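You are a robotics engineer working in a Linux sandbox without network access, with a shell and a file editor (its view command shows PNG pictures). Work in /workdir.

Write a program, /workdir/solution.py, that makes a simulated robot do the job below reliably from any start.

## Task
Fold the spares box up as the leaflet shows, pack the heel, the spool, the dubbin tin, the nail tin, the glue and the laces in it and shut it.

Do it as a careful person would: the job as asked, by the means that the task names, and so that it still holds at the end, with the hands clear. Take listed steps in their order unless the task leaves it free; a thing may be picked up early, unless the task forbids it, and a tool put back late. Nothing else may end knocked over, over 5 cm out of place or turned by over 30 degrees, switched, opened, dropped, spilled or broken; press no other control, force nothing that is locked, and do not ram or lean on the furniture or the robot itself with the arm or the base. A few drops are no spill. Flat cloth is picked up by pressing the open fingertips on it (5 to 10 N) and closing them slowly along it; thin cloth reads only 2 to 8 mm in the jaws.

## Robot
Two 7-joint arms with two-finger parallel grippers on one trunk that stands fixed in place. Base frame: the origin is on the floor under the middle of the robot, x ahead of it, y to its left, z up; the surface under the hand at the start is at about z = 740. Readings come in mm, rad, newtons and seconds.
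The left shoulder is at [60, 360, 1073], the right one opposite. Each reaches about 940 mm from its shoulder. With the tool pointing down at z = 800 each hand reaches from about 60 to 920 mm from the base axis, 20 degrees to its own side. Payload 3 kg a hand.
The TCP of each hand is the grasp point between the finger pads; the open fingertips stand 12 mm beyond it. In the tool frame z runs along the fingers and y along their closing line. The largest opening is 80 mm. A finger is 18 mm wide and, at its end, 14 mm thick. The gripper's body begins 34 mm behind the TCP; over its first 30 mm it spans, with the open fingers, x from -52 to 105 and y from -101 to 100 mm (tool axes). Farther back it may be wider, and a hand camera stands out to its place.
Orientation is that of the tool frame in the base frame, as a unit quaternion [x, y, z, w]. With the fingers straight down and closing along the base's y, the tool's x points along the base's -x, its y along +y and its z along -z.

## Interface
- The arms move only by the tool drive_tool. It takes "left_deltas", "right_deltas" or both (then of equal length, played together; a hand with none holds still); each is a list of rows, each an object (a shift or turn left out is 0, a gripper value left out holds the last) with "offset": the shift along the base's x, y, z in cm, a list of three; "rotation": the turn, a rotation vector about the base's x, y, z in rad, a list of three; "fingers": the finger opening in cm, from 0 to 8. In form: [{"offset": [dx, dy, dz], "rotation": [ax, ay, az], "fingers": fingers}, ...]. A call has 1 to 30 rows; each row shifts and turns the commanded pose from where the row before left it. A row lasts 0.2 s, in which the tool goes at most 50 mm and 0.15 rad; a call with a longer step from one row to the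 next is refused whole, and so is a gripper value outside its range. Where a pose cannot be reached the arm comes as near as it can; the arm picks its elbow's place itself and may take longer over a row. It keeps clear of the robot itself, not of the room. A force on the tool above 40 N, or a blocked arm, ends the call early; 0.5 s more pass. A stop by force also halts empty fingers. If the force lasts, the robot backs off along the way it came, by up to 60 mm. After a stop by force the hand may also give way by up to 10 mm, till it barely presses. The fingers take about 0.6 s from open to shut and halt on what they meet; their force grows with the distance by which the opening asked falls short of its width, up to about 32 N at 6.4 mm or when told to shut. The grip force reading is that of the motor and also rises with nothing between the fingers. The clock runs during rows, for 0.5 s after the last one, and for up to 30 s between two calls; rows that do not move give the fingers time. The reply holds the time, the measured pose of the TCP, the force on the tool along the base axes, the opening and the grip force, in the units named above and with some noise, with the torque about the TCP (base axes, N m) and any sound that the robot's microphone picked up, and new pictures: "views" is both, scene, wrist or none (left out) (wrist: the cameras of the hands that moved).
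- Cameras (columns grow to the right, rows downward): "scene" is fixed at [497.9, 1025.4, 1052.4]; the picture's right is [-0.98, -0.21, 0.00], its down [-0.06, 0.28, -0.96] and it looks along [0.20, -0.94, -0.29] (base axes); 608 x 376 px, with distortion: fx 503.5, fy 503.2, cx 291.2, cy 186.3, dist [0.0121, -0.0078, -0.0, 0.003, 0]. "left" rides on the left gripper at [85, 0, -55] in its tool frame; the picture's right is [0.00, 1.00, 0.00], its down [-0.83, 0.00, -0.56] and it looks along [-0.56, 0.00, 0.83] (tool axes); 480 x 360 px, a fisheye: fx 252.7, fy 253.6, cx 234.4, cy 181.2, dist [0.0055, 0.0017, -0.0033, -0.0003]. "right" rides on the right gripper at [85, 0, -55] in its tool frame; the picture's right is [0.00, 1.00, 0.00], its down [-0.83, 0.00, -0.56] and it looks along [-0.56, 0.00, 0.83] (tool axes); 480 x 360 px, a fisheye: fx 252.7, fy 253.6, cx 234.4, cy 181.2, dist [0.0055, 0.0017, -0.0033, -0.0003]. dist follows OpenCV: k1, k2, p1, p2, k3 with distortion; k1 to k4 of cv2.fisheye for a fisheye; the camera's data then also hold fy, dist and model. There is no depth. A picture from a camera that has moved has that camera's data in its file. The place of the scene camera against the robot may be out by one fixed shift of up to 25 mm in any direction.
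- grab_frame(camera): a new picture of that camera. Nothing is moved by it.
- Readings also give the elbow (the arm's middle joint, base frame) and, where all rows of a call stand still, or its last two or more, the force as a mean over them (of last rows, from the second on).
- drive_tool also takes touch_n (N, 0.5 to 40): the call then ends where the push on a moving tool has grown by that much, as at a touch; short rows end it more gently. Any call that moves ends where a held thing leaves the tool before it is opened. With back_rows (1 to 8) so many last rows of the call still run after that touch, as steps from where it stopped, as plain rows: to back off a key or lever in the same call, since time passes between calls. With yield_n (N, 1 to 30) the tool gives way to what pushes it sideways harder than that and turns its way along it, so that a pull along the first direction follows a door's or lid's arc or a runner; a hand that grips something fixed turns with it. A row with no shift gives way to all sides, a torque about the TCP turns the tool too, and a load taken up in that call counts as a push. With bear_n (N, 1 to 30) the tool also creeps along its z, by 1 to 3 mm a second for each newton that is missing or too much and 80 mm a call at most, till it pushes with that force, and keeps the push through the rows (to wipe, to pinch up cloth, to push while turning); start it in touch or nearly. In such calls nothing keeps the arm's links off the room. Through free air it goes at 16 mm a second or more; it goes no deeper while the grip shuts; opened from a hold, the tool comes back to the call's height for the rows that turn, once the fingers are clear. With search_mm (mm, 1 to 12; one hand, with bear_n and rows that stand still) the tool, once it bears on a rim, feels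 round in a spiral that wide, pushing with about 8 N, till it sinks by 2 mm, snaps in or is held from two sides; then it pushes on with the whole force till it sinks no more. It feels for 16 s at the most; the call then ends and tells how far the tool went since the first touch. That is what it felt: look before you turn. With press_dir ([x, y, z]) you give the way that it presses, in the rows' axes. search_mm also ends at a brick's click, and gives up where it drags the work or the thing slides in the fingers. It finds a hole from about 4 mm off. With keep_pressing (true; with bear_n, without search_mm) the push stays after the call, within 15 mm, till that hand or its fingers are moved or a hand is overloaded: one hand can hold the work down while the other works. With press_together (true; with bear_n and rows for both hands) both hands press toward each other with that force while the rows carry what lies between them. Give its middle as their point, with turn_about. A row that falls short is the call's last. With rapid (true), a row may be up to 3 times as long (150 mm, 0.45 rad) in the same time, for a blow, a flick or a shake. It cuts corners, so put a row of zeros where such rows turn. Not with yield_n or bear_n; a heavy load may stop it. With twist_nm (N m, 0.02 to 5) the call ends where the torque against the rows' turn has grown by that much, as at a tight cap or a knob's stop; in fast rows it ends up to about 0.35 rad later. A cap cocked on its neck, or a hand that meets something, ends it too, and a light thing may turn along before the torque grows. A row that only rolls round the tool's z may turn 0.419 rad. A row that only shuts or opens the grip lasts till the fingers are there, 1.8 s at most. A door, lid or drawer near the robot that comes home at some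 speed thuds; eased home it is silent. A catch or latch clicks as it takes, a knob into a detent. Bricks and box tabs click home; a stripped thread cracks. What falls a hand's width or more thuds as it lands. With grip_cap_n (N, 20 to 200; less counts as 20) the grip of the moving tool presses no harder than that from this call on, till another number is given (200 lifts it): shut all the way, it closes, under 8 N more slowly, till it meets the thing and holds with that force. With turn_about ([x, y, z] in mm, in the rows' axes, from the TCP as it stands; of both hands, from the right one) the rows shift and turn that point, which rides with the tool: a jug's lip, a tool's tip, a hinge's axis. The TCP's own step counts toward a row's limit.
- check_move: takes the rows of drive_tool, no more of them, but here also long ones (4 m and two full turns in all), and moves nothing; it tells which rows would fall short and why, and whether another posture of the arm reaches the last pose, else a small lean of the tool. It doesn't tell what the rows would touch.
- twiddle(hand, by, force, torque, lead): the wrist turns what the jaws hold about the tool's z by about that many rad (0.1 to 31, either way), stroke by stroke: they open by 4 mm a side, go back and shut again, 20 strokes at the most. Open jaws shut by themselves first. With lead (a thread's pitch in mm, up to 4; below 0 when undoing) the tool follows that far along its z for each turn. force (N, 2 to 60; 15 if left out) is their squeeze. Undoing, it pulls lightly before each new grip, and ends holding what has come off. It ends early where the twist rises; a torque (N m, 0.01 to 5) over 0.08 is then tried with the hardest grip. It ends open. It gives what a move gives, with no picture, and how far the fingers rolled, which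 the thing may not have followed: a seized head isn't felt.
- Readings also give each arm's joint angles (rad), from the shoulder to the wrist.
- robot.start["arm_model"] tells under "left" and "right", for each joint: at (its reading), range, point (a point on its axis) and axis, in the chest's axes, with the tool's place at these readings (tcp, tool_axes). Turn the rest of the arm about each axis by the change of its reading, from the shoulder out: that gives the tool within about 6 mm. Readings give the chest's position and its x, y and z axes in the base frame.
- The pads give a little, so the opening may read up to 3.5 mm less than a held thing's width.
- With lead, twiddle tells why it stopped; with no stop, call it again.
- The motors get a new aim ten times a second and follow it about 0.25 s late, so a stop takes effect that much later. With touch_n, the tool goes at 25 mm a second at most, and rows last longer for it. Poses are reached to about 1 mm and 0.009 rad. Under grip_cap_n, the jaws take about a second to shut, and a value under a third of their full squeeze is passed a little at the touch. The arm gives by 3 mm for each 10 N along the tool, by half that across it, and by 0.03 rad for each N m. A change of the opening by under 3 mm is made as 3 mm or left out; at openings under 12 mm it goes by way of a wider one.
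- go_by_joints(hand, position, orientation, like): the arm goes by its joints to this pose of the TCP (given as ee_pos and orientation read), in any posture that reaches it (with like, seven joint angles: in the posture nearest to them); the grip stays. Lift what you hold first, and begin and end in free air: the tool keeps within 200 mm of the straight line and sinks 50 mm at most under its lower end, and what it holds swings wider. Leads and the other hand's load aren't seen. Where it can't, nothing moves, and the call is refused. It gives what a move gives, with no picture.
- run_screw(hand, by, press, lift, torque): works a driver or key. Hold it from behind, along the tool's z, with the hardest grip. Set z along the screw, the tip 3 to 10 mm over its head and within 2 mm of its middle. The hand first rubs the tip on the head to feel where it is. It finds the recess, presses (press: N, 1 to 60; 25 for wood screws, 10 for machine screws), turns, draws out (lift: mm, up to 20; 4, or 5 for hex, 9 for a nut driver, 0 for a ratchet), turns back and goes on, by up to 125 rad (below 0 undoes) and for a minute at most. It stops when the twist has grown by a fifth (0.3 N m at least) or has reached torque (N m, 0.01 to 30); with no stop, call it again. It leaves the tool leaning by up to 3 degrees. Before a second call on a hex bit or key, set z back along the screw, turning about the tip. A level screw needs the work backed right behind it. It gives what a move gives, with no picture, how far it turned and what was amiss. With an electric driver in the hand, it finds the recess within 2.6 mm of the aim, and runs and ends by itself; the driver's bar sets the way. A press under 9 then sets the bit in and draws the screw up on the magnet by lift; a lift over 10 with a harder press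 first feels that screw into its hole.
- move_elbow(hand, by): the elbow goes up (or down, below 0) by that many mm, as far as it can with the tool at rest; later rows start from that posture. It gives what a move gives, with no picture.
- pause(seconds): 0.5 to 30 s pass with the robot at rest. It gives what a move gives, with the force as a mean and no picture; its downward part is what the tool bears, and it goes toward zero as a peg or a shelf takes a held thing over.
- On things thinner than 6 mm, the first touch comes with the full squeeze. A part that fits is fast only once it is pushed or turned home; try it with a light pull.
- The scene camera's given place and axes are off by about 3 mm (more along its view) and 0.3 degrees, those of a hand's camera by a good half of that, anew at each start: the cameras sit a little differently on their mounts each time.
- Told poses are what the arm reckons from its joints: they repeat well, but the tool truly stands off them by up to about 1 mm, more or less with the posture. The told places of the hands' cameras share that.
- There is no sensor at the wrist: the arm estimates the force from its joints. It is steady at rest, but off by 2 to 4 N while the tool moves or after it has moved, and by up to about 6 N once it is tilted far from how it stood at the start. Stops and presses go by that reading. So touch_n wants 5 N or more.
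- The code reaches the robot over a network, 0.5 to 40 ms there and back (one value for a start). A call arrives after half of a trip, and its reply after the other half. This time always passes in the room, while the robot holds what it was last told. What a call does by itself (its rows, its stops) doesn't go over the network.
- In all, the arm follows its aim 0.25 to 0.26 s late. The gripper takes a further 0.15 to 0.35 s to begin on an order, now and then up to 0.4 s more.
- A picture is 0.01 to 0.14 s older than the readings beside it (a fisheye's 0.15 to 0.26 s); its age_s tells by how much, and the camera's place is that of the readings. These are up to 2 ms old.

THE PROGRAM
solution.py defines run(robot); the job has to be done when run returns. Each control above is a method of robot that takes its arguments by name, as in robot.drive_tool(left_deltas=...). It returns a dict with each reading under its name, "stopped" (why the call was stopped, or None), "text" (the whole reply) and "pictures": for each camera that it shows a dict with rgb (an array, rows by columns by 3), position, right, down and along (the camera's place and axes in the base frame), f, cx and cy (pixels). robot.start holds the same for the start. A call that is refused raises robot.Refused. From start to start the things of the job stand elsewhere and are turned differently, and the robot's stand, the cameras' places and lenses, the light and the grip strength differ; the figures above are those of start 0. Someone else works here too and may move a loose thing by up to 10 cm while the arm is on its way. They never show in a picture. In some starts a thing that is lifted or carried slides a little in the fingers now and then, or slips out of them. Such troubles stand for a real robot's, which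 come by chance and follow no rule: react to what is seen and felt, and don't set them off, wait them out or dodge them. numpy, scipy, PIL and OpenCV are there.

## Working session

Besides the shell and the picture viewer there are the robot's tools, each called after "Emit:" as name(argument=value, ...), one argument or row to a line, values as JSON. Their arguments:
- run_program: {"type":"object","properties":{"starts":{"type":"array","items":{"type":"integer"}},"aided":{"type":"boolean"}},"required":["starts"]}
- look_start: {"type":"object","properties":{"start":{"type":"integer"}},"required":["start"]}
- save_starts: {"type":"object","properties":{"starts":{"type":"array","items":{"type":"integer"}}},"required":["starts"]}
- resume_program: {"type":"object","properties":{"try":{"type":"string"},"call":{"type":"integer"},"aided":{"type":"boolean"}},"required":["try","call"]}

Start 0 reads:
time_s: 0.0
left_ee_pos: [597.6, 327.1, 1007.1]
left_orientation: [0.0, 1.0, 0.0, -0.001]
left_ft_force: [0.0, 0.0, 0.0]
left_wrist_torque: [0.0, 0.0, 0.0]
left_width: 80.1
left_gripper_force: 0.0
left_joint angles: [0.086, 0.047, -0.024, 2.185, 0.002, 0.911, 0.059]
left_elbow: [156.9, 354.1, 1385.0]
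right_ee_pos: [477.9, -198.6, 1001.8]
right_orientation: [0.0, 1.0, 0.0, 0.0]
right_ft_force: [0.0, 0.0, 0.0]
right_wrist_torque: [0.0, 0.0, 0.0]
right_width: 80.1
right_gripper_force: 0.1
right_joint angles: [0.25, -0.206, 0.119, 2.492, 0.031, 0.853, 0.346]
right_elbow: [72.0, -347.1, 1399.1]
chest position: [-0.0, -0.1, 1073.0]
chest axes: [[1.0, -0.0002, 0.0], [0.0002, 1.0, 0.0], [0.0, 0.0, 1.0]]
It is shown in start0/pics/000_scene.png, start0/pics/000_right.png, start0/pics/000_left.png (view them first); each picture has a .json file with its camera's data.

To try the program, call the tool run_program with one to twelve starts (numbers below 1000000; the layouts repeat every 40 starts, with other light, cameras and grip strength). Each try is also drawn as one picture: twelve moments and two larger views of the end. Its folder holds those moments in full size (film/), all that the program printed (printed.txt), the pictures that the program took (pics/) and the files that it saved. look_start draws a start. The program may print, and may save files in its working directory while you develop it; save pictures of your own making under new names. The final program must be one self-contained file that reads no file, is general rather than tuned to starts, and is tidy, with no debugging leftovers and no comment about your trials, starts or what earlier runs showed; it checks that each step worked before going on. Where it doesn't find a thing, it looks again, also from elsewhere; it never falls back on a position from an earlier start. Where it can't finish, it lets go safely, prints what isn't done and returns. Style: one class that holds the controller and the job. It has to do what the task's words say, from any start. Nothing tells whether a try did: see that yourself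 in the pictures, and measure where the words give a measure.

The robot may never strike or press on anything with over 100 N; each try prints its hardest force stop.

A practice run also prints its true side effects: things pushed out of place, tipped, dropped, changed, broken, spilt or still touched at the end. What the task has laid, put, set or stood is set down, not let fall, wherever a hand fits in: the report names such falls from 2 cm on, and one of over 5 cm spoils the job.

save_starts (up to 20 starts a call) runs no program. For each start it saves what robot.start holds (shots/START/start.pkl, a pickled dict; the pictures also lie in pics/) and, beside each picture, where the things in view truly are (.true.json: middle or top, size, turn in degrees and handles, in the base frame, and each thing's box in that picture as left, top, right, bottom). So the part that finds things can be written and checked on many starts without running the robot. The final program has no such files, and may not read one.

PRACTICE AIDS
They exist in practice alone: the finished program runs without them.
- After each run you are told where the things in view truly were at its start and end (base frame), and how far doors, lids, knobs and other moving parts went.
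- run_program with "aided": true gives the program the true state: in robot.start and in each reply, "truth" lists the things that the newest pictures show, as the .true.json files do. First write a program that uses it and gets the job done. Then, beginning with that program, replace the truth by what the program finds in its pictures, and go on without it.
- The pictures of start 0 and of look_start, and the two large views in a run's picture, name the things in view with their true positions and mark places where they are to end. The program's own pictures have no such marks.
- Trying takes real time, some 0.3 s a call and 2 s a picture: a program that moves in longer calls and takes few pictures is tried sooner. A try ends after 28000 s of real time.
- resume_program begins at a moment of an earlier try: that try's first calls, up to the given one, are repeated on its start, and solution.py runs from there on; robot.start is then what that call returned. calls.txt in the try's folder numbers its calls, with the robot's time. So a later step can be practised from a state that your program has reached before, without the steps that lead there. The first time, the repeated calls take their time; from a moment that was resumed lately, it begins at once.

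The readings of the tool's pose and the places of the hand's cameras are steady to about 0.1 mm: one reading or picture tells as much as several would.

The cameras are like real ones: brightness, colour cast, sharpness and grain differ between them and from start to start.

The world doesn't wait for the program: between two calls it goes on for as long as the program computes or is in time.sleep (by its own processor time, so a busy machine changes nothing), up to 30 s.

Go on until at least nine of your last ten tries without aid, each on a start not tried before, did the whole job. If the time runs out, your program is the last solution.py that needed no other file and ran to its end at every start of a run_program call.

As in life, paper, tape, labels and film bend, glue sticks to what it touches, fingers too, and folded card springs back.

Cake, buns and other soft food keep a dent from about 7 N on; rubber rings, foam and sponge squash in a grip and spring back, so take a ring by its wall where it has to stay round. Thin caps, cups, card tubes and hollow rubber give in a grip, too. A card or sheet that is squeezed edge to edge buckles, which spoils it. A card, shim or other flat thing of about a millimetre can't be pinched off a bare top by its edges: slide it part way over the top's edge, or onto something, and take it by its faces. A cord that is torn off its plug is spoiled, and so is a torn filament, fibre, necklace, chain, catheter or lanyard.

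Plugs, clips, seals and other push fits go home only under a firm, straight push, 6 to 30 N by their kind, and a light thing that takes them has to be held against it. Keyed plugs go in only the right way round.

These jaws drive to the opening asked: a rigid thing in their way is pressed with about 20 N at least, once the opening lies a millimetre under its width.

```bash
cd /workdir; ls -laR . | head -50; nproc; free -g; python3 -c "import numpy, scipy, cv2, PIL, sys; print(sys.version, numpy.__version__, scipy.__version__, cv2.__version__, PIL.__version__)"; cat start0/pics/*.json
```

```text
.:
total 16
drwxr-xr-x  4 agent agent 4096 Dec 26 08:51 .
drwxr-xr-x 22 root  root  4096 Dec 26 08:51 ..
drwxr-xr-x  2 agent agent 4096 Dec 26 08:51 pics
drwxr-xr-x  3 agent agent 4096 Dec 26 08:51 start0

./pics:
total 8
drwxr-xr-x 2 agent agent 4096 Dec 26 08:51 .
drwxr-xr-x 4 agent agent 4096 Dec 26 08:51 ..

./start0:
total 12
drwxr-xr-x 3 agent agent 4096 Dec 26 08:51 .
drwxr-xr-x 4 agent agent 4096 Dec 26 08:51 ..
drwxr-xr-x 2 agent agent 4096 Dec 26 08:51 pics

./start0/pics:
total 884
drwxr-xr-x 2 agent agent   4096 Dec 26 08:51 .
drwxr-xr-x 3 agent agent   4096 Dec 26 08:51 ..
-rw-r--r-- 1 agent agent    271 Jan  1  1970 000_left.json
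-rw-r--r-- 1 agent agent 253638 Jan  1  1970 000_left.png
-rw-r--r-- 1 agent agent    272 Jan  1  1970 000_right.json
-rw-r--r-- 1 agent agent 266362 Jan  1  1970 000_right.png
-rw-r--r-- 1 agent agent    272 Jan  1  1970 000_scene.json
-rw-r--r-- 1 agent agent 357042 Jan  1  1970 000_scene.png
2
               total        used        free      shared  buff/cache   available
Mem:               3           0           3           0           0           3
Swap:              0           0           0
3.13.15 (main, Aug  5 2026, 12:25:43) [GCC 15.3.0] 2.3.5 1.16.1 4.12.0 12.3.0
{"position": [512.9, 327.0, 1062.0], "right": [-0.0007, 1.0, -0.0001], "down": [0.8277, 0.0005, 0.5612], "along": [0.5612, 0.0004, -0.8277], "f": 252.7, "cx": 234.4, "cy": 181.2, "fy": 253.6, "dist": [0.0055, 0.0017, -0.0033, -0.0003], "model": "fisheye", "age_s": 0.234}{"position": [392.7, -197.1, 1057.0], "right": [-0.0001, 1.0, 0.0004], "down": [0.8269, -0.0001, 0.5623], "along": [0.5623, 0.0004, -0.8269], "f": 252.7, "cx": 234.4, "cy": 181.2, "fy": 253.6, "dist": [0.0055, 0.0017, -0.0033, -0.0003], "model": "fisheye", "age_s": 0.154}{"position": [497.9, 1025.4, 1052.4], "right": [-0.9776, -0.2106, 0.0], "down": [-0.0611, 0.2836, -0.957], "along": [0.2016, -0.9355, -0.2901], "f": 503.5, "cx": 291.2, "cy": 186.3, "fy": 503.2, "dist": [0.0121, -0.0078, -0.0, 0.003, 0], "model": "radial", "age_s": 0.056}
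```

View /workdir/start0/pics/000_scene.png

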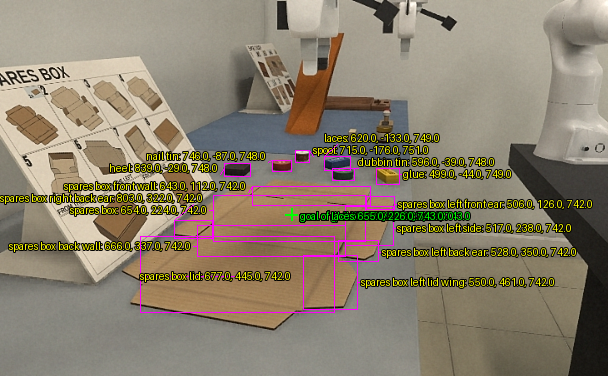

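View /workdir/start0/pics/000_right.png

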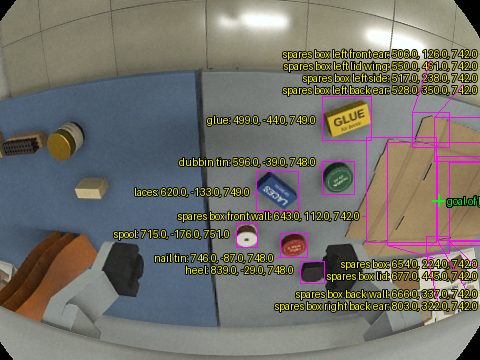

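View /workdir/start0/pics/000_left.png

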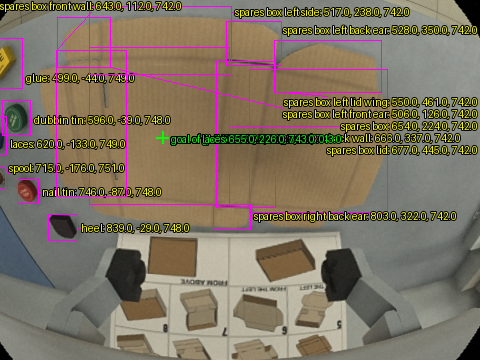

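Emit:
save_starts(
  starts=[0,1,2,3,4,5,6,7,8,9,10,11,12,13,14,15,16,17,18,19],
)

```text
shots/0: start.pkl, pics/000_scene.true.json, pics/000_right.true.json, pics/000_left.true.json
shots/1: start.pkl, pics/000_scene.true.json, pics/000_right.true.json, pics/000_left.true.json
shots/2: start.pkl, pics/000_scene.true.json, pics/000_right.true.json, pics/000_left.true.json
shots/3: start.pkl, pics/000_scene.true.json, pics/000_right.true.json, pics/000_left.true.json
shots/4: start.pkl, pics/000_scene.true.json, pics/000_right.true.json, pics/000_left.true.json
shots/5: start.pkl, pics/000_scene.true.json, pics/000_right.true.json, pics/000_left.true.json
shots/6: start.pkl, pics/000_scene.true.json, pics/000_right.true.json, pics/000_left.true.json
shots/7: start.pkl, pics/000_scene.true.json, pics/000_right.true.json, pics/000_left.true.json
shots/8: start.pkl, pics/000_scene.true.json, pics/000_right.true.json, pics/000_left.true.json
shots/9: start.pkl, pics/000_scene.true.json, pics/000_right.true.json, pics/000_left.true.json
shots/10: start.pkl, pics/000_scene.true.json, pics/000_right.true.json, pics/000_left.true.json
shots/11: start.pkl, pics/000_scene.true.json, pics/000_right.true.json, pics/000_left.true.json
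shots/12: start.pkl, pics/000_scene.true.json, pics/000_right.true.json, pics/000_left.true.json
shots/13: start.pkl, pics/000_scene.true.json, pics/000_right.true.json, pics/000_left.true.json
shots/14: start.pkl, pics/000_scene.true.json, pics/000_right.true.json, pics/000_left.true.json
shots/15: start.pkl, pics/000_scene.true.json, pics/000_right.true.json, pics/000_left.true.json
shots/16: start.pkl, pics/000_scene.true.json, pics/000_right.true.json, pics/000_left.true.json
shots/17: start.pkl, pics/000_scene.true.json, pics/000_right.true.json, pics/000_left.true.json
shots/18: start.pkl, pics/000_scene.true.json, pics/000_right.true.json, pics/000_left.true.json
shots/19: start.pkl, pics/000_scene.true.json, pics/000_right.true.json, pics/000_left.true.json
```

Emit:
save_starts(
  starts=[20,21,22,23,24,25,26,27,28,29,30,31,32,33,34,35,36,37,38,39],
)

```text
shots/20: start.pkl, pics/000_scene.true.json, pics/000_right.true.json, pics/000_left.true.json
shots/21: start.pkl, pics/000_scene.true.json, pics/000_right.true.json, pics/000_left.true.json
shots/22: start.pkl, pics/000_scene.true.json, pics/000_right.true.json, pics/000_left.true.json
shots/23: start.pkl, pics/000_scene.true.json, pics/000_right.true.json, pics/000_left.true.json
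shots/24: start.pkl, pics/000_scene.true.json, pics/000_right.true.json, pics/000_left.true.json
shots/25: start.pkl, pics/000_scene.true.json, pics/000_right.true.json, pics/000_left.true.json
shots/26: start.pkl, pics/000_scene.true.json, pics/000_right.true.json, pics/000_left.true.json
shots/27: start.pkl, pics/000_scene.true.json, pics/000_right.true.json, pics/000_left.true.json
shots/28: start.pkl, pics/000_scene.true.json, pics/000_right.true.json, pics/000_left.true.json
shots/29: start.pkl, pics/000_scene.true.json, pics/000_right.true.json, pics/000_left.true.json
shots/30: start.pkl, pics/000_scene.true.json, pics/000_right.true.json, pics/000_left.true.json
shots/31: start.pkl, pics/000_scene.true.json, pics/000_right.true.json, pics/000_left.true.json
shots/32: start.pkl, pics/000_scene.true.json, pics/000_right.true.json, pics/000_left.true.json
shots/33: start.pkl, pics/000_scene.true.json, pics/000_right.true.json, pics/000_left.true.json
shots/34: start.pkl, pics/000_scene.true.json, pics/000_right.true.json, pics/000_left.true.json
shots/35: start.pkl, pics/000_scene.true.json, pics/000_right.true.json, pics/000_left.true.json
shots/36: start.pkl, pics/000_scene.true.json, pics/000_right.true.json, pics/000_left.true.json
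shots/37: start.pkl, pics/000_scene.true.json, pics/000_right.true.json, pics/000_left.true.json
shots/38: start.pkl, pics/000_scene.true.json, pics/000_right.true.json, pics/000_left.true.json
shots/39: start.pkl, pics/000_scene.true.json, pics/000_right.true.json, pics/000_left.true.json
```

```bash
cd /workdir; ls -R shots/0; cat shots/0/pics/000_scene.true.json; echo; python3 -c "
import pickle
s=pickle.load(open('shots/0/start.pkl','rb'))
for k,v in s.items():
    if k=='pictures':
        for c,p in v.items(): print(c,{a:(b if a!='rgb' else b.shape) for a,b in p.items()})
    else: print(k,v)
"
```

```text
shots/0:
pics
start.pkl

shots/0/pics:
000_left.json
000_left.png
000_left.true.json
000_right.json
000_right.png
000_right.true.json
000_scene.json
000_scene.png
000_scene.true.json
{"time_s": 0.0, "things": [{"name": "spares box", "centre": [654.0, 224.0, 742.0], "size": [223.0, 173.0, 3.0], "yaw": -6.0, "tilt": 0, "foot_top_z": [740.0, 743.0], "box": [213, 195, 365, 241]}, {"name": "heel", "centre": [839.0, -29.0, 748.0], "size": [53.0, 50.0, 16.0], "yaw": 179.0, "tilt": 0, "foot_top_z": [740.0, 756.0], "box": [224, 163, 250, 176]}, {"name": "spares box inside", "top": [655.0, 226.0, 743.0], "size": [196.0, 136.0], "yaw": -6.0}, {"name": "spool", "centre": [715.0, -176.0, 751.0], "size": [36.0, 36.0, 22.0], "yaw": -136.0, "tilt": 0, "foot_top_z": [740.0, 762.0], "box": [295, 150, 309, 162]}, {"name": "dubbin tin", "centre": [596.0, -39.0, 748.0], "size": [47.0, 47.0, 17.0], "yaw": -50.0, "tilt": 0, "foot_top_z": [740.0, 757.0], "box": [332, 168, 354, 180]}, {"name": "nail tin", "centre": [746.0, -87.0, 748.0], "size": [47.0, 47.0, 17.0], "yaw": -70.0, "tilt": 0, "foot_top_z": [740.0, 757.0], "box": [272, 160, 291, 171]}, {"name": "glue", "centre": [499.0, -44.0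, 749.0], "size": [60.0, 30.0, 18.0], "yaw": 115.0, "tilt": 0, "foot_top_z": [740.0, 758.0], "box": [376, 168, 399, 184]}, {"name": "laces", "centre": [620.0, -133.0, 749.0], "size": [60.0, 30.0, 18.0], "yaw": -130.0, "tilt": 0, "foot_top_z": [740.0, 758.0], "box": [324, 156, 350, 170]}, {"name": "spares box back wall", "centre": [666.0, 337.0, 742.0], "moves": "turns", "axis": [0.99, -0.1, 0.0], "pivot": [663.0, 311.0, 742.0], "now": -0.1, "shut_open": [90.0, 0.0], "box": [197, 225, 345, 256]}, {"name": "spares box left back ear", "centre": [528.0, 350.0, 742.0], "handles": [[541.0, 372.0, 742.0]], "moves": "turns", "axis": [0.99, -0.1, 0.0], "pivot": [525.0, 321.0, 742.0], "now": -0.0, "shut_open": [90.0, 0.0], "box": [338, 240, 378, 261]}, {"name": "spares box left side", "centre": [517.0, 238.0, 742.0], "moves": "turns", "axis": [0.1, 0.99, 0.0], "pivot": [544.0, 236.0, 742.0], "now": -0.0, "shut_open": [90.0, 0.0], "box": [345, 206, 393, 245]}, {"name": "spares box lid", "centre": [677.0, 445.0, 742.0], "moves": "turns", "axis": [0.99, -0.1, 0.0], "pivot": [669.0, 363.0, 741.0], "now": 0.1, "shut_open": [90.0, 0.0], "box": [140, 236, 334, 312]}, {"name": "spares box left lid wing", "centre": [550.0, 461.0, 742.0], "handles": [[535.0, 475.0, 742.0]], "moves": "turns", "axis": [0.1, 0.99, 0.0], "pivot": [570.0, 455.0, 742.0], "now": 0.0, "shut_open": [90.0, 0.0], "box": [303, 255, 357, 309]}, {"name": "spares box right back ear", "centre": [803.0, 322.0, 742.0], "handles": [[801.0, 345.0, 742.0]], "moves": "turns", "axis": [0.99, -0.1, 0.0], "pivot": [801.0, 293.0, 742.0], "now": -0.0, "shut_open": [90.0, 0.0], "box": [174, 220, 212, 238]}, {"name": "spares box front wall", "centre": [643.0, 112.0, 742.0], "moves": "turns", "axis": [-0.99, 0.1, 0.0], "pivot": [646.0,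 138.0, 742.0], "now": 0.0, "shut_open": [90.0, 0.0], "box": [252, 186, 370, 205]}, {"name": "spares box left front ear", "centre": [506.0, 126.0, 742.0], "handles": [[514.0, 103.0, 742.0]], "moves": "turns", "axis": [-0.99, 0.1, 0.0], "pivot": [508.0, 156.0, 742.0], "now": 0.0, "shut_open": [90.0, 0.0], "box": [366, 196, 394, 209]}]}
stopped None
text time_s: 0.0
left_ee_pos: [597.6, 327.1, 1007.1]
left_orientation: [0.0, 1.0, 0.0, -0.001]
left_ft_force: [0.0, 0.0, 0.0]
left_wrist_torque: [0.0, 0.0, 0.0]
left_width: 80.1
left_gripper_force: 0.0
left_joint angles: [0.086, 0.047, -0.024, 2.185, 0.002, 0.911, 0.059]
left_elbow: [156.9, 354.1, 1385.0]
right_ee_pos: [477.9, -198.6, 1001.8]
right_orientation: [0.0, 1.0, 0.0, 0.0]
right_ft_force: [0.0, 0.0, 0.0]
right_wrist_torque: [0.0, 0.0, 0.0]
right_width: 80.1
right_gripper_force: 0.1
right_joint angles: [0.25, -0.206, 0.119, 2.492, 0.031, 0.853, 0.346]
right_elbow: [72.0, -347.1, 1399.1]
chest position: [-0.0, -0.1, 1073.0]
chest axes: [[1.0, -0.0002, 0.0], [0.0002, 1.0, 0.0], [0.0, 0.0, 1.0]]
time_s 0.0
left_ee_pos [597.6, 327.1, 1007.1]
left_orientation [0.0, 1.0, 0.0, -0.001]
left_ft_force [0.0, 0.0, 0.0]
left_wrist_torque [0.0, 0.0, 0.0]
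left_width 80.1
left_gripper_force 0.0
left_joint angles [0.086, 0.047, -0.024, 2.185, 0.002, 0.911, 0.059]
left_elbow [156.9, 354.1, 1385.0]
right_ee_pos [477.9, -198.6, 1001.8]
right_orientation [0.0, 1.0, 0.0, 0.0]
right_ft_force [0.0, 0.0, 0.0]
right_wrist_torque [0.0, 0.0, 0.0]
right_width 80.1
right_gripper_force 0.1
right_joint angles [0.25, -0.206, 0.119, 2.492, 0.031, 0.853, 0.346]
right_elbow [72.0, -347.1, 1399.1]
chest position [-0.0, -0.1, 1073.0]
chest axes [[1.0, -0.0002, 0.0], [0.0002, 1.0, 0.0], [0.0, 0.0, 1.0]]
scene {'position': array([ 497.9, 1025.4, 1052.4]), 'right': array([-0.9776, -0.2106,  0.    ]), 'down': array([-0.0611,  0.2836, -0.957 ]), 'along': array([ 0.2016, -0.9355, -0.2901]), 'f': 503.5, 'cx': 291.2, 'cy': 186.3, 'fy': 503.2, 'dist': array([ 0.0121, -0.0078, -0.    ,  0.003 ,  0.    ]), 'model': 'radial', 'age_s': 0.056, 'rgb': (376, 608, 3)}
right {'position': array([ 392.7, -197.1, 1057. ]), 'right': array([-1.e-04,  1.e+00,  4.e-04]), 'down': array([ 8.269e-01, -1.000e-04,  5.623e-01]), 'along': array([ 5.623e-01,  4.000e-04, -8.269e-01]), 'f': 252.7, 'cx': 234.4, 'cy': 181.2, 'fy': 253.6, 'dist': array([ 0.0055,  0.0017, -0.0033, -0.0003]), 'model': 'fisheye', 'age_s': 0.154, 'rgb': (360, 480, 3)}
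left {'position': array([ 512.9,  327. , 1062. ]), 'right': array([-7.e-04,  1.e+00, -1.e-04]), 'down': array([8.277e-01, 5.000e-04, 5.612e-01]), 'along': array([ 5.612e-01,  4.000e-04, -8.277e-01]), 'f': 252.7, 'cx': 234.4, 'cy': 181.2, 'fy': 253.6, 'dist': array([ 0.0055,  0.0017, -0.0033, -0.0003]), 'model': 'fisheye', 'age_s': 0.234, 'rgb': (360, 480, 3)}
arm_model {'left': {'at': [0.085, 0.04677, -0.02461, 2.18463, 0.00209, 0.91159, 0.05864], 'range': [[-2.86234, 2.86234], [-1.72788, 1.72788], [-2.86234, 2.86234], [0.10472, 3.03687], [-2.86234, 2.86234], [-0.57596, 3.12414], [-3.64774, 2.07694]], 'point': [[60.0, 360.0, 0.0], [60.0, 360.0, 0.0], [74.7, 358.7, 315.7], [157.0, 353.8, 311.8], [510.2, 332.6, 141.3], [510.2, 332.6, 141.3], [597.9, 327.4, 34.2]], 'axis': [[0.0, 0.0, -1.0], [0.0849, 0.9964, 0.0], [-0.0466, 0.004, -0.9989], [0.0604, 0.9982, 0.0012], [-0.7882, 0.047, 0.6136], [0.0591, 0.9983, -0.0005], [0.0013, 0.0005, 1.0]], 'slides': [False, False, False, False, False, False, False], 'tcp': [597.8, 327.3, -65.8], 'tool_axes': [[-1.0, 0.0004, 0.0013], [0.0004, 1.0, -0.0005], [-0.0013, -0.0005, -1.0]]}, 'right': {'at': [0.24906, -0.20665, 0.11903, 2.49285, 0.03229, 0.85364, 0.34488], 'range': [[-2.86234, 2.86234], [-1.72788, 1.72788], [-2.86234, 2.86234], [0.10472, 3.03687], [-2.86234, 2.86234], [-0.57596, 3.12414], [-3.64774, 2.07694]], 'point': [[60.0, -360.0, 0.0], [60.0, -360.0, 0.0], [-2.8, -376.0, 309.3], [72.5, -346.7, 326.1], [395.1, -228.2, 136.1], [395.1, -228.2, 136.1], [478.0, -198.5, 29.1]], 'axis': [[0.0, 0.0, 1.0], [-0.2464, 0.9692, 0.0], [-0.1988, -0.0505, 0.9787], [-0.3573, 0.9337, -0.0244], [0.7098, 0.2545, -0.6568], [-0.3375, 0.9413, 0.0], [0.0005, 0.0002, -1.0]], 'slides': [False, False, False, False, False, False, False], 'tcp': [478.1,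 -198.5, -70.9], 'tool_axes': [[-1.0, 0.0006, -0.0005], [0.0006, 1.0, 0.0002], [0.0005, 0.0002, -1.0]]}}
```

```bash
cd /workdir; mkdir -p v; python3 -c "
import json
for c in ['left','right']:
    for t in json.load(open(f'shots/0/pics/000_{c}.true.json'))['things']: print(c,t)
from PIL import Image
for c in ['scene','left','right']:
    im=Image.open(f'shots/0/pics/000_{c}.png'); im.resize((im.width*3,im.height*3),Image.LANCZOS).save(f'v/{c}.png')
"
```

```text
left {'name': 'spares box', 'centre': [654.0, 224.0, 742.0], 'size': [223.0, 173.0, 3.0], 'yaw': -6.0, 'tilt': 0, 'foot_top_z': [740.0, 743.0], 'box': [89, 47, 229, 204]}
left {'name': 'heel', 'centre': [839.0, -29.0, 748.0], 'size': [53.0, 50.0, 16.0], 'yaw': 179.0, 'tilt': 0, 'foot_top_z': [740.0, 756.0], 'box': [48, 214, 77, 240]}
left {'name': 'spares box inside', 'top': [655.0, 226.0, 743.0], 'size': [196.0, 136.0], 'yaw': -6.0}
left {'name': 'spool', 'centre': [715.0, -176.0, 751.0], 'size': [36.0, 36.0, 22.0], 'yaw': -136.0, 'tilt': 0, 'foot_top_z': [740.0, 762.0], 'box': [-12, 167, 5, 189]}
left {'name': 'dubbin tin', 'centre': [596.0, -39.0, 748.0], 'size': [47.0, 47.0, 17.0], 'yaw': -50.0, 'tilt': 0, 'foot_top_z': [740.0, 757.0], 'box': [2, 100, 30, 135]}
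left {'name': 'nail tin', 'centre': [746.0, -87.0, 748.0], 'size': [47.0, 47.0, 17.0], 'yaw': -70.0, 'tilt': 0, 'foot_top_z': [740.0, 757.0], 'box': [17, 179, 38, 203]}
left {'name': 'glue', 'centre': [499.0, -44.0, 749.0], 'size': [60.0, 30.0, 18.0], 'yaw': 115.0, 'tilt': 0, 'foot_top_z': [740.0, 758.0], 'box': [-18, 38, 22, 88]}
left {'name': 'laces', 'centre': [620.0, -133.0, 749.0], 'size': [60.0, 30.0, 18.0], 'yaw': -130.0, 'tilt': 0, 'foot_top_z': [740.0, 758.0], 'box': [-23, 116, 6, 154]}
left {'name': 'spares box back wall', 'centre': [666.0, 337.0, 742.0], 'moves': 'turns', 'axis': [0.99, -0.1, 0.0], 'pivot': [663.0, 311.0, 742.0], 'now': -0.1, 'shut_open': [90.0, 0.0], 'box': [216, 61, 275, 207]}
left {'name': 'spares box left back ear', 'centre': [528.0, 350.0, 742.0], 'handles': [[541.0, 372.0, 742.0]], 'moves': 'turns', 'axis': [0.99, -0.1, 0.0], 'pivot': [525.0, 321.0, 742.0], 'now': -0.0, 'shut_open': [90.0, 0.0], 'box': [226, 21, 281, 65]}
left {'name': 'spares box left side', 'centre': [517.0, 238.0, 742.0], 'moves': 'turns', 'axis': [0.1, 0.99, 0.0], 'pivot': [544.0, 236.0, 742.0], 'now': -0.0, 'shut_open': [90.0, 0.0], 'box': [89, 6, 231, 74]}
left {'name': 'spares box lid', 'centre': [677.0, 445.0, 742.0], 'moves': 'turns', 'axis': [0.99, -0.1, 0.0], 'pivot': [669.0, 363.0, 741.0], 'now': 0.1, 'shut_open': [90.0, 0.0], 'box': [249, 69, 387, 212]}
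left {'name': 'spares box left lid wing', 'centre': [550.0, 461.0, 742.0], 'handles': [[535.0, 475.0, 742.0]], 'moves': 'turns', 'axis': [0.1, 0.99, 0.0], 'pivot': [570.0, 455.0, 742.0], 'now': 0.0, 'shut_open': [90.0, 0.0], 'box': [274, 40, 381, 92]}
left {'name': 'spares box right back ear', 'centre': [803.0, 322.0, 742.0], 'handles': [[801.0, 345.0, 742.0]], 'moves': 'turns', 'axis': [0.99, -0.1, 0.0], 'pivot': [801.0, 293.0, 742.0], 'now': -0.0, 'shut_open': [90.0, 0.0], 'box': [213, 204, 250, 229]}
left {'name': 'spares box front wall', 'centre': [643.0, 112.0, 742.0], 'moves': 'turns', 'axis': [-0.99, 0.1, 0.0], 'pivot': [646.0, 138.0, 742.0], 'now': 0.0, 'shut_open': [90.0, 0.0], 'box': [56, 50, 126, 196]}
left {'name': 'spares box left front ear', 'centre': [506.0, 126.0, 742.0], 'handles': [[514.0, 103.0, 742.0]], 'moves': 'turns', 'axis': [-0.99, 0.1, 0.0], 'pivot': [508.0, 156.0, 742.0], 'now': 0.0, 'shut_open': [90.0, 0.0], 'box': [57, 17, 110, 67]}
right {'name': 'spares box', 'centre': [654.0, 224.0, 742.0], 'size': [223.0, 173.0, 3.0], 'yaw': -6.0, 'tilt': 0, 'foot_top_z': [740.0, 743.0], 'box': [387, 142, 482, 245]}
right {'name': 'heel', 'centre': [839.0, -29.0, 748.0], 'size': [53.0, 50.0, 16.0], 'yaw': 179.0, 'tilt': 0, 'foot_top_z': [740.0, 756.0], 'box': [300, 261, 324, 283]}
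right {'name': 'spares box inside', 'top': [655.0, 226.0, 743.0], 'size': [196.0, 136.0], 'yaw': -6.0}
right {'name': 'spool', 'centre': [715.0, -176.0, 751.0], 'size': [36.0, 36.0, 22.0], 'yaw': -136.0, 'tilt': 0, 'foot_top_z': [740.0, 762.0], 'box': [236, 223, 257, 247]}
right {'name': 'dubbin tin', 'centre': [596.0, -39.0, 748.0], 'size': [47.0, 47.0, 17.0], 'yaw': -50.0, 'tilt': 0, 'foot_top_z': [740.0, 757.0], 'box': [322, 161, 354, 194]}
right {'name': 'nail tin', 'centre': [746.0, -87.0, 748.0], 'size': [47.0, 47.0, 17.0], 'yaw': -70.0, 'tilt': 0, 'foot_top_z': [740.0, 757.0], 'box': [280, 233, 307, 257]}
right {'name': 'glue', 'centre': [499.0, -44.0, 749.0], 'size': [60.0, 30.0, 18.0], 'yaw': 115.0, 'tilt': 0, 'foot_top_z': [740.0, 758.0], 'box': [322, 96, 371, 140]}
right {'name': 'laces', 'centre': [620.0, -133.0, 749.0], 'size': [60.0, 30.0, 18.0], 'yaw': -130.0, 'tilt': 0, 'foot_top_z': [740.0, 758.0], 'box': [256, 171, 298, 210]}
right {'name': 'spares box back wall', 'centre': [666.0, 337.0, 742.0], 'moves': 'turns', 'axis': [0.99, -0.1, 0.0], 'pivot': [663.0, 311.0, 742.0], 'now': -0.1, 'shut_open': [90.0, 0.0], 'box': [437, 156, 493, 240]}
right {'name': 'spares box left back ear', 'centre': [528.0, 350.0, 742.0], 'handles': [[541.0, 372.0, 742.0]], 'moves': 'turns', 'axis': [0.99, -0.1, 0.0], 'pivot': [525.0, 321.0, 742.0], 'now': -0.0, 'shut_open': [90.0, 0.0], 'box': [481, 136, 502, 163]}
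right {'name': 'spares box left side', 'centre': [517.0, 238.0, 742.0], 'moves': 'turns', 'axis': [0.1, 0.99, 0.0], 'pivot': [544.0, 236.0, 742.0], 'now': -0.0, 'shut_open': [90.0, 0.0], 'box': [434, 117, 493, 161]}
right {'name': 'spares box lid', 'centre': [677.0, 445.0, 742.0], 'moves': 'turns', 'axis': [0.99, -0.1, 0.0], 'pivot': [669.0, 363.0, 741.0], 'now': 0.1, 'shut_open': [90.0, 0.0], 'box': [449, 162, 516, 241]}
right {'name': 'spares box left lid wing', 'centre': [550.0, 461.0, 742.0], 'handles': [[535.0, 475.0, 742.0]], 'moves': 'turns', 'axis': [0.1, 0.99, 0.0], 'pivot': [570.0, 455.0, 742.0], 'now': 0.0, 'shut_open': [90.0, 0.0], 'box': [492, 149, 521, 173]}
right {'name': 'spares box right back ear', 'centre': [803.0, 322.0, 742.0], 'handles': [[801.0, 345.0, 742.0]], 'moves': 'turns', 'axis': [0.99, -0.1, 0.0], 'pivot': [801.0, 293.0, 742.0], 'now': -0.0, 'shut_open': [90.0, 0.0], 'box': [426, 236, 449, 253]}
right {'name': 'spares box front wall', 'centre': [643.0, 112.0, 742.0], 'moves': 'turns', 'axis': [-0.99, 0.1, 0.0], 'pivot': [646.0, 138.0, 742.0], 'now': 0.0, 'shut_open': [90.0, 0.0], 'box': [366, 137, 436, 242]}
right {'name': 'spares box left front ear', 'centre': [506.0, 126.0, 742.0], 'handles': [[514.0, 103.0, 742.0]], 'moves': 'turns', 'axis': [-0.99, 0.1, 0.0], 'pivot': [508.0, 156.0, 742.0], 'now': 0.0, 'shut_open': [90.0, 0.0], 'box': [412, 112, 449, 147]}
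```

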